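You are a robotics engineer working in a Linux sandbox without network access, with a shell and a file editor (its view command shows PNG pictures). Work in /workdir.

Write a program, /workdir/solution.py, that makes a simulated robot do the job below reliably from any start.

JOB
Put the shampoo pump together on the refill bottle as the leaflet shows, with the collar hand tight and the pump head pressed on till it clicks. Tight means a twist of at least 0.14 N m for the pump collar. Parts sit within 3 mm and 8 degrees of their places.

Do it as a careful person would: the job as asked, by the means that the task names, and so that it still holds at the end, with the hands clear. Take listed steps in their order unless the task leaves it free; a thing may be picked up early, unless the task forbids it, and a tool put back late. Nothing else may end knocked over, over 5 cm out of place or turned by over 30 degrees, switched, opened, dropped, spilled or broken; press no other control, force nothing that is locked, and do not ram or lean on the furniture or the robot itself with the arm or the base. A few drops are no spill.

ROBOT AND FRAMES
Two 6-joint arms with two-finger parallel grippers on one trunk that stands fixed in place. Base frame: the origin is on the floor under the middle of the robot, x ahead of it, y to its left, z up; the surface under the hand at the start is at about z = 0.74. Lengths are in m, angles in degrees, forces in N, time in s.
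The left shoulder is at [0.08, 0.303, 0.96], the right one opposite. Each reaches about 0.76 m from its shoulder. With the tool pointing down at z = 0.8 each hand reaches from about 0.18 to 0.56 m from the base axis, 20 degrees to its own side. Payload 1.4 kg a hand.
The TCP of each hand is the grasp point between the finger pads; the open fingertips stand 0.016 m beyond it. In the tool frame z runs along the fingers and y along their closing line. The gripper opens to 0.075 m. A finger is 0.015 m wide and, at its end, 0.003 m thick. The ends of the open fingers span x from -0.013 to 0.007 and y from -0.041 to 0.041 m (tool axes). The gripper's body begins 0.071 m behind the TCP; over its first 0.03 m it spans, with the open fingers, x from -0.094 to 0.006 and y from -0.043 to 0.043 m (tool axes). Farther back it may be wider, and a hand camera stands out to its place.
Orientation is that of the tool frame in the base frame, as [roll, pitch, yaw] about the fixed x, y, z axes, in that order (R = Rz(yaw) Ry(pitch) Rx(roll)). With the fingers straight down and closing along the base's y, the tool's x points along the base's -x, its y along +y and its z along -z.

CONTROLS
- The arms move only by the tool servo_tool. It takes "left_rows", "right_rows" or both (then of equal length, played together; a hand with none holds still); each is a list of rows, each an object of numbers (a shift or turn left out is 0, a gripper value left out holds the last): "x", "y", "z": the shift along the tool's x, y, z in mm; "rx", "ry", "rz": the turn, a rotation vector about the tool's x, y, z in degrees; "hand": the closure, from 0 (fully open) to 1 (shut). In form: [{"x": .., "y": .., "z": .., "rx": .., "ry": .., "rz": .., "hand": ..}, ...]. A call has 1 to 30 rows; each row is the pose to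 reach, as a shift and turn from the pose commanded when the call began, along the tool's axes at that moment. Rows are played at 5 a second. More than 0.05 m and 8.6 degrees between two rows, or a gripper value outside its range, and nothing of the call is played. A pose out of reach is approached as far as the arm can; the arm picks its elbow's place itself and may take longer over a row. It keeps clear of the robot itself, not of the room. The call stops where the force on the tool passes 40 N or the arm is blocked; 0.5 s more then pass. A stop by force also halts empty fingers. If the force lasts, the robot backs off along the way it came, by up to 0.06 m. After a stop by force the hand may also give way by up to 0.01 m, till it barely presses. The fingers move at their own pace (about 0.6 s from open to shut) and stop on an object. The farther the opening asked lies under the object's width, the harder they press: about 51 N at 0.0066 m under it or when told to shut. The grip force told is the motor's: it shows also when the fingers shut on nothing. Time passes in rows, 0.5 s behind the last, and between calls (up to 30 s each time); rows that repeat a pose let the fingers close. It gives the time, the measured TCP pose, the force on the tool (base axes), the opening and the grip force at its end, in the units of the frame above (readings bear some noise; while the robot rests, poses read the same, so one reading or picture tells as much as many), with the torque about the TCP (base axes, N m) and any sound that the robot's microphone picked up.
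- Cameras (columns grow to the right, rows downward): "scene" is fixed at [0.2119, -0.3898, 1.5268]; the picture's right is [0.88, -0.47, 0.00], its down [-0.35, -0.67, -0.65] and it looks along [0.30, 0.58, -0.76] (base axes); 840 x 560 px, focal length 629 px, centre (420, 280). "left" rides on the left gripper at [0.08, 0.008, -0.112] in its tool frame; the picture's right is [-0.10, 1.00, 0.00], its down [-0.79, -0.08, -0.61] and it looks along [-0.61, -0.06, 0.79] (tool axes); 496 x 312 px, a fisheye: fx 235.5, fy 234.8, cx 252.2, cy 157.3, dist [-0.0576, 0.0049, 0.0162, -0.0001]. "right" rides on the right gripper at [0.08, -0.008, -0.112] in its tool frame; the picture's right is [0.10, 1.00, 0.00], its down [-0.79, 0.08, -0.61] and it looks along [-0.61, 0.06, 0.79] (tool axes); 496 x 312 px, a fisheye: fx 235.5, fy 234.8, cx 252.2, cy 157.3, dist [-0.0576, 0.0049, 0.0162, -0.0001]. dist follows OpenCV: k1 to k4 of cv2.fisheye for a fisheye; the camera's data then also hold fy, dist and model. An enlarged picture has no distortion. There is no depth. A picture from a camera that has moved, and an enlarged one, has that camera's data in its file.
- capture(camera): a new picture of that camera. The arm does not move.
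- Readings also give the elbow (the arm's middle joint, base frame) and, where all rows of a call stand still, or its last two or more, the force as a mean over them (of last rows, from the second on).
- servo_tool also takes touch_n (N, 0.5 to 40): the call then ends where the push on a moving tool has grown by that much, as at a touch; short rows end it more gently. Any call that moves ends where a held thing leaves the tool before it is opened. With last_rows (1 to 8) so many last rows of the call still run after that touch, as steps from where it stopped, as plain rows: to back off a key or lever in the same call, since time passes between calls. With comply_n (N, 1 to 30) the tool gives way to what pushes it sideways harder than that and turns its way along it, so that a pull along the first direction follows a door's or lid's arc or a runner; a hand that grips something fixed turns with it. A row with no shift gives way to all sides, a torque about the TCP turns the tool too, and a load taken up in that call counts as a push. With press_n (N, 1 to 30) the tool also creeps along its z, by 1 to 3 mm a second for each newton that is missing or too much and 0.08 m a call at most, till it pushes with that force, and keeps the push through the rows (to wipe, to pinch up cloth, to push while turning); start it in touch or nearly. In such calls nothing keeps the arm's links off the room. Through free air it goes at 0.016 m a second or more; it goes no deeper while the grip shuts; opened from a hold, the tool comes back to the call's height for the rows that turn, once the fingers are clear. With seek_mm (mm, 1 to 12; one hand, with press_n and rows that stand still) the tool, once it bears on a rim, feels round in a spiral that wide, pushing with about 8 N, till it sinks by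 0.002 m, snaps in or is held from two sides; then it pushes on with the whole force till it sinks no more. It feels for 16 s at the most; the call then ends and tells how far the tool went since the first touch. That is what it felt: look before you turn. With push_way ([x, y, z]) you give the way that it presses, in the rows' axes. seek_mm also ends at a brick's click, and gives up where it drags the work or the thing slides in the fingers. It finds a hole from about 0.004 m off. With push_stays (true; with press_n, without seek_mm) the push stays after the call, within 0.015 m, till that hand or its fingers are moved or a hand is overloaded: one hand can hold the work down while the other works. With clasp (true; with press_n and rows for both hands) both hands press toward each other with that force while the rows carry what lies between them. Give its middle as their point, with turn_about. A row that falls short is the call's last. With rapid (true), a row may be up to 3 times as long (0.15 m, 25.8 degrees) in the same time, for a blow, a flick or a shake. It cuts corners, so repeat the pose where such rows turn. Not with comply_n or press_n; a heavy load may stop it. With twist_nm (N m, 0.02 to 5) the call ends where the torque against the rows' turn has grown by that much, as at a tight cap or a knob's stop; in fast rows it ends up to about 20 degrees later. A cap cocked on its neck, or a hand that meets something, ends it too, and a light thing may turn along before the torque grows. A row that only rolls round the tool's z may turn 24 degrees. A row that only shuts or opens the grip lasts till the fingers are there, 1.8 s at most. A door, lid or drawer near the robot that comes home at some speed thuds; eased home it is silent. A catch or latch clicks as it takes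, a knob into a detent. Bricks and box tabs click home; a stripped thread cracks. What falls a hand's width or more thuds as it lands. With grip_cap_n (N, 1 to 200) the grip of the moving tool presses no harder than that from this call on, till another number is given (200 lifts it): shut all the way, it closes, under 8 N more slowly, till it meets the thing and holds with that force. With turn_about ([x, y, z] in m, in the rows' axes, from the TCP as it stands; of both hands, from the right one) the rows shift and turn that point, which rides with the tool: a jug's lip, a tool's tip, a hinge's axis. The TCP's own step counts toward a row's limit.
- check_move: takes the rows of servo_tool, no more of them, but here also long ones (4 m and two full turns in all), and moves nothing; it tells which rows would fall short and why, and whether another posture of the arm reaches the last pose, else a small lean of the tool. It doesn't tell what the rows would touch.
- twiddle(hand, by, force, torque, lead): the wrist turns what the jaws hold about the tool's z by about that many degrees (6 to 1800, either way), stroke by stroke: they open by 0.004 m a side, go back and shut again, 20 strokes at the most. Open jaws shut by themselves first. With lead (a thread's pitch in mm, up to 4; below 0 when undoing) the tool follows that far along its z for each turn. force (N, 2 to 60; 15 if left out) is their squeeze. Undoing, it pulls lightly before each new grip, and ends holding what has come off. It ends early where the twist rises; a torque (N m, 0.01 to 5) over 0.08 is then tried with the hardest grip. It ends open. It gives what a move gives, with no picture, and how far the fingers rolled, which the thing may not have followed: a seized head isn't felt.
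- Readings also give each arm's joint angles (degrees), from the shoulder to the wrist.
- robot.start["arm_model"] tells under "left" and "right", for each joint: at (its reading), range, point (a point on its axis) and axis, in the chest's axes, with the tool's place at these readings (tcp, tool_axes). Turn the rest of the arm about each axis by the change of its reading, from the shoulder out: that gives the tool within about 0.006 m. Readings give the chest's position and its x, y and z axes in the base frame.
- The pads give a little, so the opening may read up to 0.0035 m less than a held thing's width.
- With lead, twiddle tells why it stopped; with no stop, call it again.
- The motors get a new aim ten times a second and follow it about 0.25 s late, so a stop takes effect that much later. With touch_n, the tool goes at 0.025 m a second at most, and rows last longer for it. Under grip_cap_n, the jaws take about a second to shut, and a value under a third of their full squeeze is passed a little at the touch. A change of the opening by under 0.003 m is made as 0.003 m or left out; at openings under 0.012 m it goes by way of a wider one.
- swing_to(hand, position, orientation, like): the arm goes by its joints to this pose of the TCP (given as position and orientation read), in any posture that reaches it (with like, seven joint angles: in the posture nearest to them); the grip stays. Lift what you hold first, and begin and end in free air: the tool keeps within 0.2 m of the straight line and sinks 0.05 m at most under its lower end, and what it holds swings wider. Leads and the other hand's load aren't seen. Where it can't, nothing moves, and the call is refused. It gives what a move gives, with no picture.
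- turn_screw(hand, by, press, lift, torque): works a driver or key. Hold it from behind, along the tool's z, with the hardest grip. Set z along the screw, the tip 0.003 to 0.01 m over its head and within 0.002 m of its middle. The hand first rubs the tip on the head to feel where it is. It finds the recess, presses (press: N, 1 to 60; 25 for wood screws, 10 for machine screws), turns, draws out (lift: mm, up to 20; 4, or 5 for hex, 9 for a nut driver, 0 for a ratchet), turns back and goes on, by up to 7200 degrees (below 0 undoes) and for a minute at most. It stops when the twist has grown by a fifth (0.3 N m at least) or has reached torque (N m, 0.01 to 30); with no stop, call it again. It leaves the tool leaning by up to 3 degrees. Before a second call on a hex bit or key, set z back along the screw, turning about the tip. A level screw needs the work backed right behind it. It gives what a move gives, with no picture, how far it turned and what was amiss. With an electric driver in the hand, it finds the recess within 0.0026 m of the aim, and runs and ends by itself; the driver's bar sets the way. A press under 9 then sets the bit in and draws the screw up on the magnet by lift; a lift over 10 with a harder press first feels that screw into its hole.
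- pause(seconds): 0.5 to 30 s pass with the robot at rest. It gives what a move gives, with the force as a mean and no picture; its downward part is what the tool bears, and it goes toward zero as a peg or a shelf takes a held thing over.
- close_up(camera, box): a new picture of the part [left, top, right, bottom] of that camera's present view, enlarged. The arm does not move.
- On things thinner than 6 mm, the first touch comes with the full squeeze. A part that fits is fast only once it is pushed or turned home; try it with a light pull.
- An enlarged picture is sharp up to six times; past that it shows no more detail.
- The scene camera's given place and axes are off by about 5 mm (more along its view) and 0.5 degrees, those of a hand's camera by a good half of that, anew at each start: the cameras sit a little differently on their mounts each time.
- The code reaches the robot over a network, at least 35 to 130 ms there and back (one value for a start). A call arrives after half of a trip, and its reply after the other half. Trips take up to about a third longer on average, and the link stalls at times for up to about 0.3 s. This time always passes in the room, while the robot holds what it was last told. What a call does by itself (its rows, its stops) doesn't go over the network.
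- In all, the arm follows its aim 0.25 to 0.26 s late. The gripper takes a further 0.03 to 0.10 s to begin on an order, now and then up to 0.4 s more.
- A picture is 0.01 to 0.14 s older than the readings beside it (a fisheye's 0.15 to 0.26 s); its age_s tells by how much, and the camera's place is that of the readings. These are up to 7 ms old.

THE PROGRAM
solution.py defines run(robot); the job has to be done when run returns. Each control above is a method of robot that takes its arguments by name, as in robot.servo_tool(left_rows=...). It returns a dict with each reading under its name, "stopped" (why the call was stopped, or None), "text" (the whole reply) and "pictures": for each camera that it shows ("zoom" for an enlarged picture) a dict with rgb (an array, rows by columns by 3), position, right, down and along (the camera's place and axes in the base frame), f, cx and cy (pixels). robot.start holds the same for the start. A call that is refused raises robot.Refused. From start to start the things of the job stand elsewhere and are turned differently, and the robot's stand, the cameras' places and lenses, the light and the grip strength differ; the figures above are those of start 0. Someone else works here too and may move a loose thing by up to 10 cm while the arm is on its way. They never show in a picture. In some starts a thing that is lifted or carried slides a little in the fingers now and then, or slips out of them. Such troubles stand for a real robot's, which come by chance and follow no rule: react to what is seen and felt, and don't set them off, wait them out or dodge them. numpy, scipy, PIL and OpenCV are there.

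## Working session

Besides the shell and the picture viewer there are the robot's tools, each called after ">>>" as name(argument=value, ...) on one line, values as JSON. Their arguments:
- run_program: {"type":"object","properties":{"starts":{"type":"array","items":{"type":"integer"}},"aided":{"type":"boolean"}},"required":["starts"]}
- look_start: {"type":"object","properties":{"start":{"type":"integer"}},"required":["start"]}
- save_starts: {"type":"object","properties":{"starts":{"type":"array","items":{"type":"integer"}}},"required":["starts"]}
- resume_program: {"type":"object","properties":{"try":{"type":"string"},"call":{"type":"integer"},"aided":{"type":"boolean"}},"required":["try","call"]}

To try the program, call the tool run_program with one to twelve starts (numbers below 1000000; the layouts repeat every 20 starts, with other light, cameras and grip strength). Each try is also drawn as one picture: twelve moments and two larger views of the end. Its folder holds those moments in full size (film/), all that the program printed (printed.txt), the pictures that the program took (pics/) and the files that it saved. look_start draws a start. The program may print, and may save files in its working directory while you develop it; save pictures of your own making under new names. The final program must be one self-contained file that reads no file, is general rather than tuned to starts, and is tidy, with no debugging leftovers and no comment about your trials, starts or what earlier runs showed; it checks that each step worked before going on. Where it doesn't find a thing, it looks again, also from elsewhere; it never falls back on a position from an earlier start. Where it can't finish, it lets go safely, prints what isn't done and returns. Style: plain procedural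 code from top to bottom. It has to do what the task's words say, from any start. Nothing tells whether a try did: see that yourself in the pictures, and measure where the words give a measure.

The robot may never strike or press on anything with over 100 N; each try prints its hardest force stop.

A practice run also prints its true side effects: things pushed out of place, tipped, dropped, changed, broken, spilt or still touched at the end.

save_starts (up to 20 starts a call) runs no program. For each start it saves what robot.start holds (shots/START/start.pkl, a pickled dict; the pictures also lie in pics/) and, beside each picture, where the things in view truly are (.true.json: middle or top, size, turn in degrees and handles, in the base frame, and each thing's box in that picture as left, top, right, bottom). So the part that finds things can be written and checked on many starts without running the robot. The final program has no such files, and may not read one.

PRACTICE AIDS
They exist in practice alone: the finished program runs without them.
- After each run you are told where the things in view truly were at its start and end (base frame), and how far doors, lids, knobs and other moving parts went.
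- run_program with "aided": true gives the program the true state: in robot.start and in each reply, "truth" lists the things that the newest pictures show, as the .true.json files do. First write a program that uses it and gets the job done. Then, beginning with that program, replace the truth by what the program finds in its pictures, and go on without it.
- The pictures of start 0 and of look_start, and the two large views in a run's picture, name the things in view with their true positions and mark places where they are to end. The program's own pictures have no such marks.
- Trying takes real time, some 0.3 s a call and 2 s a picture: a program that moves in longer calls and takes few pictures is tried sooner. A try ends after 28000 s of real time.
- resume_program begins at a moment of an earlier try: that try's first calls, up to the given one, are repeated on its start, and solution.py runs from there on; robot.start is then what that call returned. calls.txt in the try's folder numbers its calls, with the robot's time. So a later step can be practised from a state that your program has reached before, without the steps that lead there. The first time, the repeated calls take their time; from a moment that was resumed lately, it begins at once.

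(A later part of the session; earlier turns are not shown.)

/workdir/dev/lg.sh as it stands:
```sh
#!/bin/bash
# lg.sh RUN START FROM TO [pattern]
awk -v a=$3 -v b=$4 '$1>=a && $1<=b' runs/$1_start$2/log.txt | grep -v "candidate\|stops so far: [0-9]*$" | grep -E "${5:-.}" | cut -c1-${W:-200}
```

View /workdir/runs/015_start36/film.png

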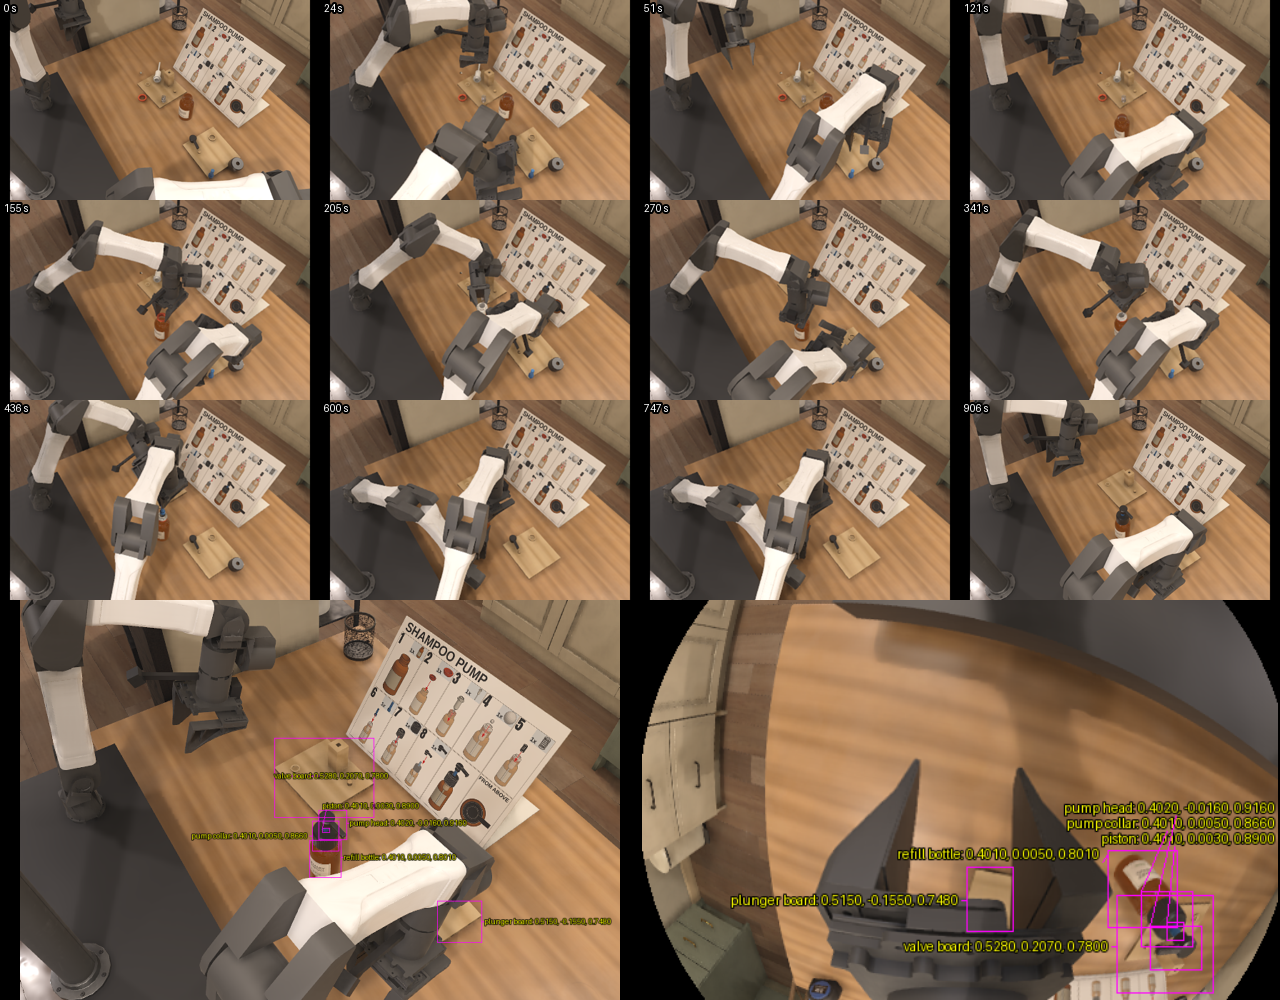

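```bash
cd /workdir; ls runs/015_start36/pics | tail -24; ls runs/015_start36/ov | tail; cat dev/mont.py; ls start0 start0/pics
```

```text
552_zoom.json
552_zoom.png
553_zoom.json
553_zoom.png
555_zoom.json
555_zoom.png
556_zoom.json
556_zoom.png
558_zoom.json
558_zoom.png
559_zoom.json
559_zoom.png
562_zoom.json
562_zoom.png
563_zoom.json
563_zoom.png
565_zoom.json
565_zoom.png
566_zoom.json
566_zoom.png
570_zoom.json
570_zoom.png
571_zoom.json
571_zoom.png
0480_fit_bottle_piston_head.jpg
0480_fit_bottle_piston_head.pkl
0483_fit_bottle_piston_head.jpg
0483_fit_bottle_piston_head.pkl
0490_fit_bottle_piston_head.jpg
0490_fit_bottle_piston_head.pkl
0493_fit_bottle_piston_head.jpg
0493_fit_bottle_piston_head.pkl
0524_fit_bottle_piston_head.jpg
0524_fit_bottle_piston_head.pkl
import cv2,sys,glob,numpy as np
size=int(sys.argv[1]);cols=1560//size;ims=[]
for pat in sys.argv[2:]:
    r,rest=pat.split(':');r,k=r.split('s')
    for c in rest.split(','):
      for f in sorted(glob.glob(f'/workdir/runs/{int(r):03d}_start{k}/ov/{c.zfill(4) if c.isdigit() else c}*.jpg')):
        im=cv2.imread(f);h=im.shape[0]
        for i in range(im.shape[1]//h):
            t=cv2.resize(im[:,i*h:(i+1)*h],(size,size),interpolation=cv2.INTER_AREA)
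            cv2.putText(t,f's{k} '+f.split('/')[-1][:-4],(3,12),0,.4,(255,255,255),1);ims.append(t)
while len(ims)%cols: ims.append(np.zeros_like(ims[0]))
cv2.imwrite('/workdir/pics/v.png',np.vstack([np.hstack(ims[i:i+cols]) for i in range(0,len(ims),cols)]))
start0:
pics

start0/pics:
000_left.json
000_left.png
000_right.json
000_right.png
000_scene.json
000_scene.png
```

```bash
cd /workdir; W=170 dev/lg.sh 015 29 440 644 "lowered|miss|TRUTH (head|piston)|SAID|grasp|watch|PROB"; echo; W=170 dev/lg.sh 015 25 608 766 "lowered|miss|TRUTH (head|piston)|SAID|grasp|watch|PROB"
```

```text
441 756s grasp head 16.79 [right, <[ 2.6 -0.7 27.2] z[-0.17  0.04 -0.98] y-15>, 28, 44.00]
447 767s at grasp [-0.86 -0.2  -0.62 -0.01  0.32  0.05]
451 781s watch True 15 [11.07 44.34 91.38 35.91 10.13 15.81] 0.62
453 781s   miss [  2.32  -0.02 -12.59] 1.51
457 786s   miss [ 0.78 -1.47  0.83] 1.12
464 795s   miss [ 0.98 -0.28  0.49] 3.49
468 799s   miss [-0.61  1.24  0.66] 0.18
471 803s   lowered to 163.00 <[ -1.3   0.3 174.5] z[ 0.02 -0.01  1.  ] y-0> off 0.16 [3.00, 2.60, 5.20]
471 803s    TRUTH head [389. -15. 924.] tilt 1 yaw -106.00 z [171. 197.] age 0 
474 805s   miss [-0.11  0.47  3.98] 0.83
477 809s   lowered to 163.00 <[ -0.9   0.5 174.5] z[ 0.01 -0.01  1.  ] y-0> off 0.33 [4.70, 3.40, 6.70]
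477 809s    TRUTH head [389. -13. 924.] tilt 1 yaw -105.00 z [171. 197.] age 0 
480 811s   miss [-0.25  0.13  4.54] 0.70
483 814s   lowered to 163.00 <[ -1.2   0.6 174.4] z[ 0.01 -0.01  1.  ] y-0> off 0.27 [3.30, 3.60, 6.20]
483 814s    TRUTH head [389. -13. 924.] tilt 1 yaw -105.00 z [172. 197.] age 0 
486 816s   miss [-0.21  0.27  4.52] 0.64
489 820s   lowered to 163.00 <[ -1.3   0.4 174. ] z[ 0.02 -0.02  1.  ] y0> off 0.23 [3.90, 2.70, 6.40]
489 820s    TRUTH head [389. -13. 924.] tilt 1 yaw -105.00 z [171. 196.] age 0 
492 822s   miss [-0.2   0.27  4.83] 0.78
495 825s   lowered to 163.00 <[ -0.5   0.1 174.3] z[-0.01 -0.    1.  ] y-1> off 0.71 [4.10, 3.10, 5.70]
495 825s    TRUTH head [388. -13. 924.] tilt 1 yaw -106.00 z [171. 196.] age 0 
496 827s PROBLEM the head does not go in
511 865s watch True 12 [ 76.64   3.18 118.5   29.99 154.41  68.94] 0.86
513 865s   miss [-3.57  1.6  -7.8 ] 2.00
516 867s   miss [-0.63 -0.37  1.63] 1.01
519 870s   lowered to 163.00 <[ -3.9   0.7 177.8] z[ 0.03 -0.03  1.  ] y-0> off 1.97 [2.80, 2.90, 7.70]
519 870s    TRUTH head [391.  -7. 926.] tilt 4 yaw -105.00 z [172. 200.] age 0 
522 872s   miss [-0.14 -1.58  0.76] 1.94
525 874s   miss [ 0.82 -0.34 -0.39] 0.37
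528 878s   lowered to 163.00 <[ -1.5   1.6 174.6] z[ 0.02 -0.02  1.  ] y-0> off 0.99 [-0.90, -0.40, 4.40]
528 878s    TRUTH head [391.  -9. 923.] tilt 4 yaw -105.00 z [169. 197.] age 0 
531 880s   miss [-0.62  0.8   4.31] 1.29
538 890s   miss [-0.44  0.86  3.56] 0.59
541 893s   lowered to 163.00 <[ -1.1   0.9 174.8] z[ 0.02 -0.02  1.  ] y-0> off 1.04 [2.70, 3.20, 5.80]
541 893s    TRUTH head [391.  -9. 923.] tilt 4 yaw -105.00 z [169. 197.] age 0 
544 895s   miss [-0.61  0.84  4.02] 0.77
550 903s   miss [-0.85 -0.62  1.85] 0.42
553 907s   lowered to 163.00 <[ -0.8   2.  174.9] z[ 0.02 -0.02  1.  ] y0> off 1.04 [1.40, 1.40, 5.10]
553 907s    TRUTH head [390. -11. 923.] tilt 4 yaw -105.00 z [169. 198.] age 0 
556 909s   miss [-0.67  0.83  4.  ] 0.91
563 918s   miss [ 1.36  0.72 -1.2 ] 0.83
566 920s   miss [-0.26 -0.08  1.53] 0.37
569 924s   lowered to 163.00 <[ -1.7   1.4 174.9] z[ 0.02 -0.02  1.  ] y-0> off 1.15 [1.10, 1.20, 4.10]
569 924s    TRUTH head [390. -10. 923.] tilt 4 yaw -105.00 z [169. 197.] age 0 
570 926s PROBLEM the head does not go in
585 965s watch True 13 [ 76.89   2.89 118.23  31.32 154.71  69.23] 0.87
587 965s   miss [ -2.07   1.02 -10.54] 2.58
594 975s   miss [ 0.75 -0.92  0.09] 2.73
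597 979s   lowered to 163.00 <[ -3.3  -0.3 177.9] z[ 0.03 -0.01  1.  ] y-0> off 2.46 [1.90, 3.80, 6.10]
597 979s    TRUTH head [388.  -7. 926.] tilt 4 yaw -105.00 z [172. 201.] age 0 
600 981s   miss [ 1.42 -1.23  2.3 ] 0.91
603 982s   miss [-0.07 -0.09 -1.52] 0.25
606 986s   lowered to 163.00 <[ -1.5   1.7 174.6] z[ 0.02 -0.02  1.  ] y-0> off 1.11 [2.10, 3.10, 6.60]
606 986s    TRUTH head [390. -10. 923.] tilt 4 yaw -105.00 z [169. 197.] age 0 
609 988s   miss [-0.86  0.76  4.37] 1.16
616 998s   miss [-0.78  0.72  3.3 ] 0.66
619 1002s   lowered to 163.00 <[ -2.5   1.6 174.9] z[ 0.03 -0.01  1.  ] y-0> off 1.34 [4.00, 2.90, 5.80]
619 1002s    TRUTH head [389.  -9. 923.] tilt 4 yaw -106.00 z [169. 198.] age 0 
622 1004s   miss [-0.93  0.86  4.45] 0.68
629 1014s   miss [-1.   -0.79  0.59] 0.54
634 1020s   miss [0.11 0.31 0.96] 0.36
637 1023s   lowered to 163.00 <[ -1.7   1.4 175.1] z[ 0.02 -0.02  1.  ] y-0> off 1.13 [2.90, 2.50, 5.40]
637 1023s    TRUTH head [388. -10. 924.] tilt 4 yaw -105.00 z [169. 198.] age 0 
640 1025s   miss [-0.5   0.77  3.64] 0.61
643 1029s   lowered to 163.00 <[ -1.2   0.8 175. ] z[ 0.03 -0.02  1.  ] y0> off 1.08 [1.70, 1.70, 5.50]
643 1029s    TRUTH head [388. -10. 923.] tilt 4 yaw -105.00 z [169. 198.] age 0 
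644 1031s PROBLEM the head does not go in

609 950s grasp head 16.01 [right, <[ 0.7  0.2 27.5] z[-0.17 -0.04 -0.98] y-165>, 28, 44.00]
615 963s at grasp [ 1.43 -0.2   2.97  0.51 -0.39 -0.05]
620 988s watch True 23 [ 76.31   0.33 120.28  30.84 149.88  65.18] -0.85
622 988s   miss [  4.14   0.03 -10.96] 3.20
629 999s   miss [-0.31 -0.4   0.2 ] 0.36
632 1002s   lowered to 163.00 <[ -4.3  -0.1 175.3] z[ 0.02 -0.    1.  ] y-2> off 2.89 [1.20, 0.00, 6.70]
632 1002s    TRUTH head [388.  -6. 924.] tilt 4 yaw -76.00 z [170. 198.] age 0 
635 1005s   miss [-3.54 -7.18 -2.14] 2.08
642 1015s   miss [ 0.17 -1.67  0.47] 0.23
649 1025s   miss [-0.03 -0.28  1.78] 0.31
652 1028s   lowered to 163.00 <[ -3.4   0.1 175.1] z[ 0.03 -0.    1.  ] y-1> off 2.77 [4.50, 1.00, 7.40]
652 1028s    TRUTH head [388.  -6. 924.] tilt 4 yaw -74.00 z [169. 198.] age 0 
655 1032s   miss [-1.91  0.25  5.48] 1.42
662 1042s   miss [ 1.69 -5.67  2.46] 0.69
668 1050s   miss [-0.3  -0.18  0.1 ] 0.42
671 1054s   lowered to 163.00 <[ -4.7   0.3 175.1] z[0.04 0.   1.  ] y-1> off 1.75 [2.60, 1.00, 6.90]
671 1054s    TRUTH head [388.  -5. 924.] tilt 4 yaw -74.00 z [169. 198.] age 0 
674 1057s   miss [-1.01  0.17  2.76] 1.01
681 1067s   miss [ 1.79 -5.39  2.82] 1.02
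688 1077s   miss [ 0.45 -0.62  0.01] 0.72
691 1081s   lowered to 163.00 <[ -4.    0.4 174.7] z[ 0.03 -0.    1.  ] y-1> off 1.45 [3.70, 1.50, 7.60]
691 1081s    TRUTH head [389.  -7. 923.] tilt 4 yaw -74.00 z [169. 198.] age 0 
694 1084s   miss [-3.21 -4.23 -2.71] 1.30
701 1094s   miss [ 0.43 -0.71  4.04] 0.73
704 1098s   lowered to 163.00 <[ -3.7   0.1 174.3] z[0.04 0.   1.  ] y-1> off 1.57 [3.50, 0.30, 6.80]
704 1098s    TRUTH head [388.  -5. 923.] tilt 5 yaw -74.00 z [169. 198.] age 0 
705 1101s PROBLEM the head does not go in
721 1156s watch True 27 [ 76.85   0.44 120.49  32.17 150.43  66.44] -0.82
723 1156s   miss [-2.81  1.43 -6.89] 2.12
728 1162s   miss [-0.02 -0.68  0.51] 0.40
731 1166s   lowered to 163.00 <[ -5.5  -3.6 178.6] z[ 0.06 -0.02  1.  ] y0> off 3.86 [2.30, -0.10, 8.30]
731 1166s    TRUTH head [384.  -5. 927.] tilt 6 yaw -74.00 z [172. 202.] age 0 
734 1168s   miss [ 1.96 -5.53  2.06] 2.75
737 1170s   miss [-0.35  0.2   0.71] 0.63
740 1174s   lowered to 163.00 <[ -5.6  -1.  178.3] z[ 0.04 -0.02  1.  ] y0> off 4.71 [2.70, 0.70, 9.00]
740 1174s    TRUTH head [387.  -4. 927.] tilt 5 yaw -73.00 z [172. 202.] age 0 
743 1176s   miss [-0.06 -7.4   1.64] 2.28
747 1180s   miss [-0.17 -0.7   2.19] 0.56
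750 1184s   lowered to 163.00 <[ -5.8  -1.7 178.6] z[ 0.05 -0.01  1.  ] y-0> off 4.79 [2.20, 0.10, 8.30]
750 1184s    TRUTH head [386.  -5. 927.] tilt 5 yaw -74.00 z [172. 202.] age 0 
753 1186s   miss [-0.82 -6.   -1.83] 2.93
756 1188s   miss [-0.58  0.77  1.3 ] 0.42
759 1192s   lowered to 163.00 <[ -4.8   0.1 175.1] z[ 0.04 -0.01  1.  ] y-0> off 3.03 [2.00, -0.10, 6.40]
759 1192s    TRUTH head [388.  -4. 924.] tilt 5 yaw -74.00 z [169. 199.] age 0 
762 1199s   miss [-0.66  0.27  4.24] 1.45
765 1203s   lowered to 163.00 <[ -8.6   0.2 174.3] z[ 0.04 -0.01  1.  ] y-1> off 3.33 [2.00, 0.10, 6.70]
765 1203s    TRUTH head [387.   0. 923.] tilt 5 yaw -73.00 z [169. 198.] age 0 
766 1205s PROBLEM the head does not go in
```

```bash
cd /workdir; python3 dev/mont.py 390 "015s36:0490,0493,0524" "015s33:0499,0502,0519,0522,0556"
```

```text
(no output)
```

View /workdir/pics/v.png

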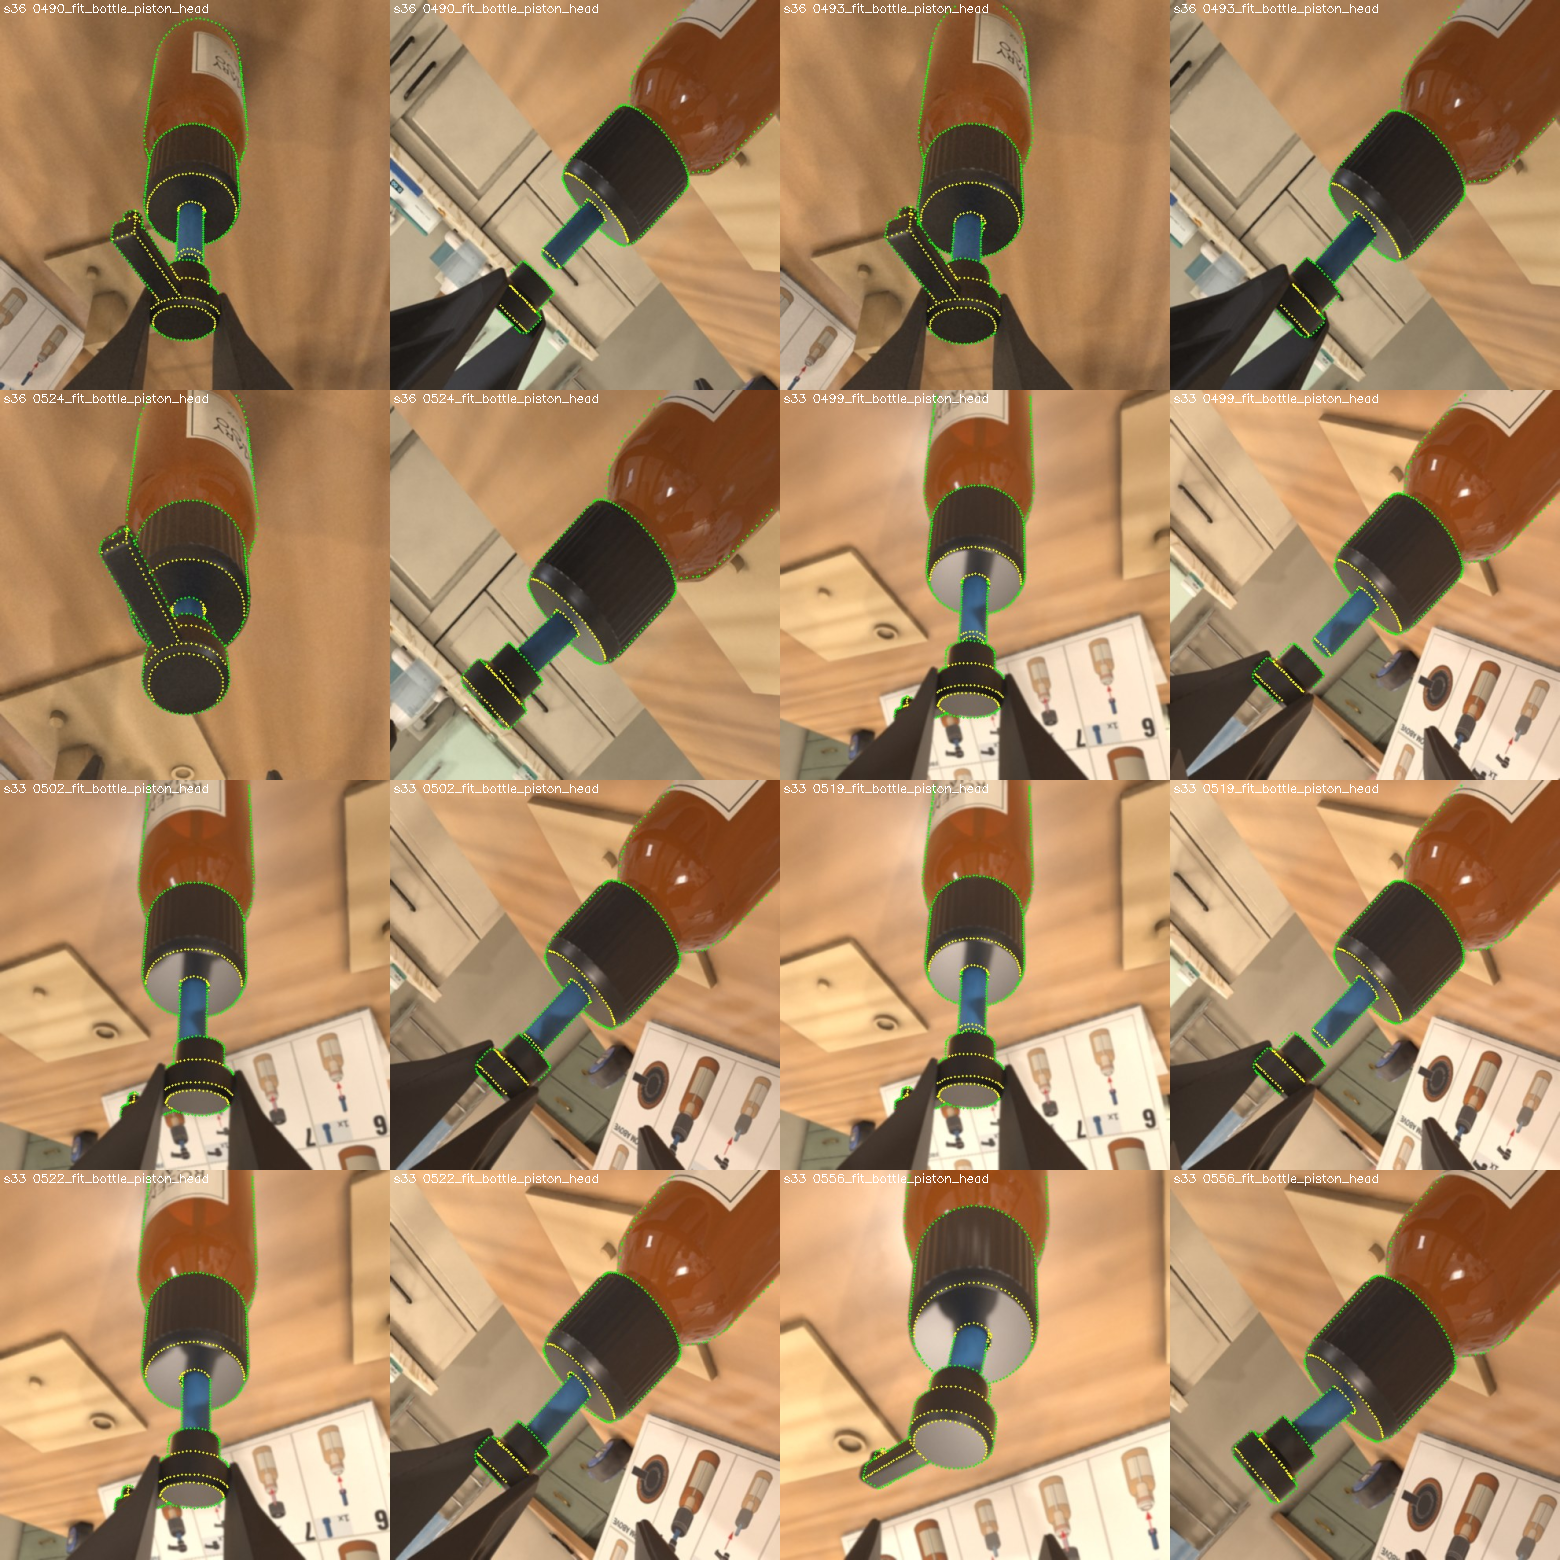

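```bash
cd /workdir; python3 dev/mont.py 390 "015s29:0468,0471,0538,0541" "015s25:0629,0632,0635,0642"; W=250 dev/lg.sh 015 29 420 471 "compare|inspect|TRUTH|label|stroke"; W=250 dev/lg.sh 015 25 590 642 "compare|inspect|TRUTH|label|stroke"
```

```text
420 709s compare collar {bottle: 0.69, piston: 0.95, collar: 0.87} [-0.13 -0.92 -0.03 -0.02  0.01 -0.  ] [-0.08 -0.92  0.29 -0.04 -0.05 -0.  ] [-0.17 -0.88  0.02  0.   -0.04  0.  ] cam [-1.37  4.79  0.28]
420 709s inspect collar 0.87 <[ -0.2   0.5 111.1] z[-0. -0.  1.] y-0>
420 709s    TRUTH collar [393.   0. 866.] tilt 0 yaw 104.00 z [108. 144.] age 0 err [-0.88  1.2   2.94] tilt 0.37 
420 709s    TRUTH bottle [394.   0. 801.] tilt 0 yaw -105.00 z [  0. 122.] age 0 err [-1.91  1.77  0.12] tilt 0.00 
424 715s stroke stopped in row 3 (right hand): the torque grew by the amount asked; the commanded pose is now the measured one [0.09, -0.12, -0.24] [-4.80, -4.00, -1.90] -2.16
428 717s compare collar {bottle: 0.72, piston: 0.94, collar: 0.86} [-0.13 -0.05  0.37 -0.02  0.    0.  ] [ 0.09  0.35  0.04 -0.12  0.12  0.  ] [ 0.11  0.35  0.03 -0.13  0.12  0.  ] cam [-1.26  5.23  0.44]
428 717s inspect collar 0.86 <[ -0.2   0.1 110.7] z[-0.01 -0.01  1.  ] y-0>
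428 717s    TRUTH collar [393.   0. 866.] tilt 0 yaw 104.00 z [108. 144.] age 0 err [-0.74  1.59  2.97] tilt 0.52 
428 717s    TRUTH bottle [394.   0. 801.] tilt 0 yaw -105.00 z [  0. 122.] age 0 err [-2.03  1.76  0.49] tilt 0.00 
440 751s label 256.00 0.26642314 146.30
440 751s CHECKPOINT read_the_label
453 781s compare head {bottle: 0.79, piston: 0.83, head: 0.60} [-0.44 -0.33 -0.64  0.18  0.33 -0.  ] [ 0.36  0.9  -1.15  1.02  0.54 -0.  ] [ 0.02 -1.03  1.5  -1.01 -1.18  0.6 ] cam [-0.83  2.21  2.18]
457 786s compare head {bottle: 0.79, piston: 0.91, head: 0.60} [ 1.16 -1.29 -0.12  0.09  0.17 -0.  ] [ 1.5  -1.11 -0.01  0.1  -0.03  0.  ] [ 0.34  0.3  -0.34 -0.05 -0.85  0.61] cam [0.63 1.03 2.16]
464 795s compare head {bottle: 0.80, piston: 0.83, head: 0.73} [-0.07 -0.04  0.36  0.06  0.14 -0.  ] [ 0.2  -0.4  -0.5  -0.1   0.04  0.  ] [ 0.55  0.7  -0.12  2.98 -2.19  1.  ] cam [0.73 1.01 2.3 ]
468 799s compare head {bottle: 0.80, piston: 0.81, head: 0.71} [-0.83  0.79  0.34  0.04  0.11 -0.  ] [-0.57  0.56  0.18 -0.13 -0.1   0.  ] [ 0.06 -0.06  0.06  0.05 -0.21  0.  ] cam [-0.36  1.66  2.66]
471 803s compare head {bottle: 0.78, piston: 0.97, head: 0.74} [-1.16  1.34 -0.45  0.09  0.21 -0.  ] [-1.08  1.12  0.02 -0.38  0.58  0.  ] [-0.13 -0.24  0.26  0.04  0.11 -0.06] cam [-1.    2.6   2.32]
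471 803s    TRUTH head [389. -15. 924.] tilt 1 yaw -106.00 z [171. 197.] age 0 
471 803s    TRUTH bottle [394.   0. 801.] tilt 0 yaw -105.00 z [  0. 122.] age 0 err [-1.32  1.23 -0.03] tilt 0.00 
592 905s stroke stopped in row 8 (left hand): the torque grew by the amount asked; the commanded pose is now the measured one [-0.26, -0.22, -0.08] [2.60, -2.70, 2.00] 34.71
596 908s compare collar {bottle: 0.70, piston: 0.94, collar: 0.74} [-0.19  0.78 -0.22 -0.02  0.05  0.  ] [-0.29  0.48 -0.28 -0.32  0.24 -0.  ] [-0.05  0.89 -0.7   0.05  0.06 -0.  ] cam [ 0.49 -1.62  0.27]
596 908s inspect collar 0.74 <[ -0.2  -0.3 111.4] z[-0.   -0.01  1.  ] y-0>
596 908s    TRUTH collar [385.   3. 867.] tilt 0 yaw -52.00 z [109. 145.] age 0 err [-2.25 -1.52  1.46] tilt 0.54 
596 908s    TRUTH bottle [385.   3. 801.] tilt 0 yaw -75.00 z [  0. 122.] age 0 err [-2.79 -1.54 -0.66] tilt 0.00 
608 945s label 286.00 0.29125744 122.95
608 945s CHECKPOINT read_the_label
622 988s compare head {bottle: 0.76, piston: 0.93, head: 0.71} [ 3.55  0.68 -0.42 -0.14  0.26 -0.  ] [-0.38 -0.61 -1.79 -1.7   1.27 -0.  ] [-1.49  2.07  0.74 -2.41 -0.73 -0.59] cam [ 2.04 -0.06 -0.17]
629 999s compare head {bottle: 0.78, piston: 0.92, head: 0.73} [-0.17 -0.09 -0.42 -0.07  0.11 -0.  ] [ 0.11  0.18  0.06 -0.01  0.19 -0.  ] [-0.    0.06 -0.07  0.17 -0.05  0.17] cam [ 2.02  0.19 -0.44]
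632 1002s compare head {bottle: 0.59, piston: 0.92, head: 0.59} [ 0.47  0.85  0.26 -0.27 -0.   -0.  ] [-0.01  0.93 -0.2  -4.4  -0.21 -0.  ] [ 1.35 -2.42  0.73 -0.3   0.38 -1.79] cam [ 1.45 -1.43  0.07]
632 1002s    TRUTH head [388.  -6. 924.] tilt 4 yaw -76.00 z [170. 198.] age 0 
632 1002s    TRUTH bottle [384.   5. 802.] tilt 2 yaw -75.00 z [  0. 124.] age 0 err [ 2.87 -1.14 -2.25] tilt 0.00 
635 1005s compare head {bottle: 0.67, piston: 0.97, head: 0.61} [ 0.28 -3.1   0.24 -0.06  0.03 -0.  ] [-0.94 -3.09  0.28  3.98  1.94 -0.  ] [ 0.15  0.03 -0.01 -0.2  -0.84  0.22] cam [ 2.37 -1.03  0.25]
642 1015s compare head {bottle: 0.66, piston: 0.95, head: 0.61} [ 1.18 -1.1   0.06 -0.02  0.03 -0.  ] [-0.01 -0.8   0.37  0.43  0.35 -0.  ] [ 0.07 -0.13 -0.25 -0.01 -0.05  0.17] cam [ 3.36 -2.23  0.16]
```

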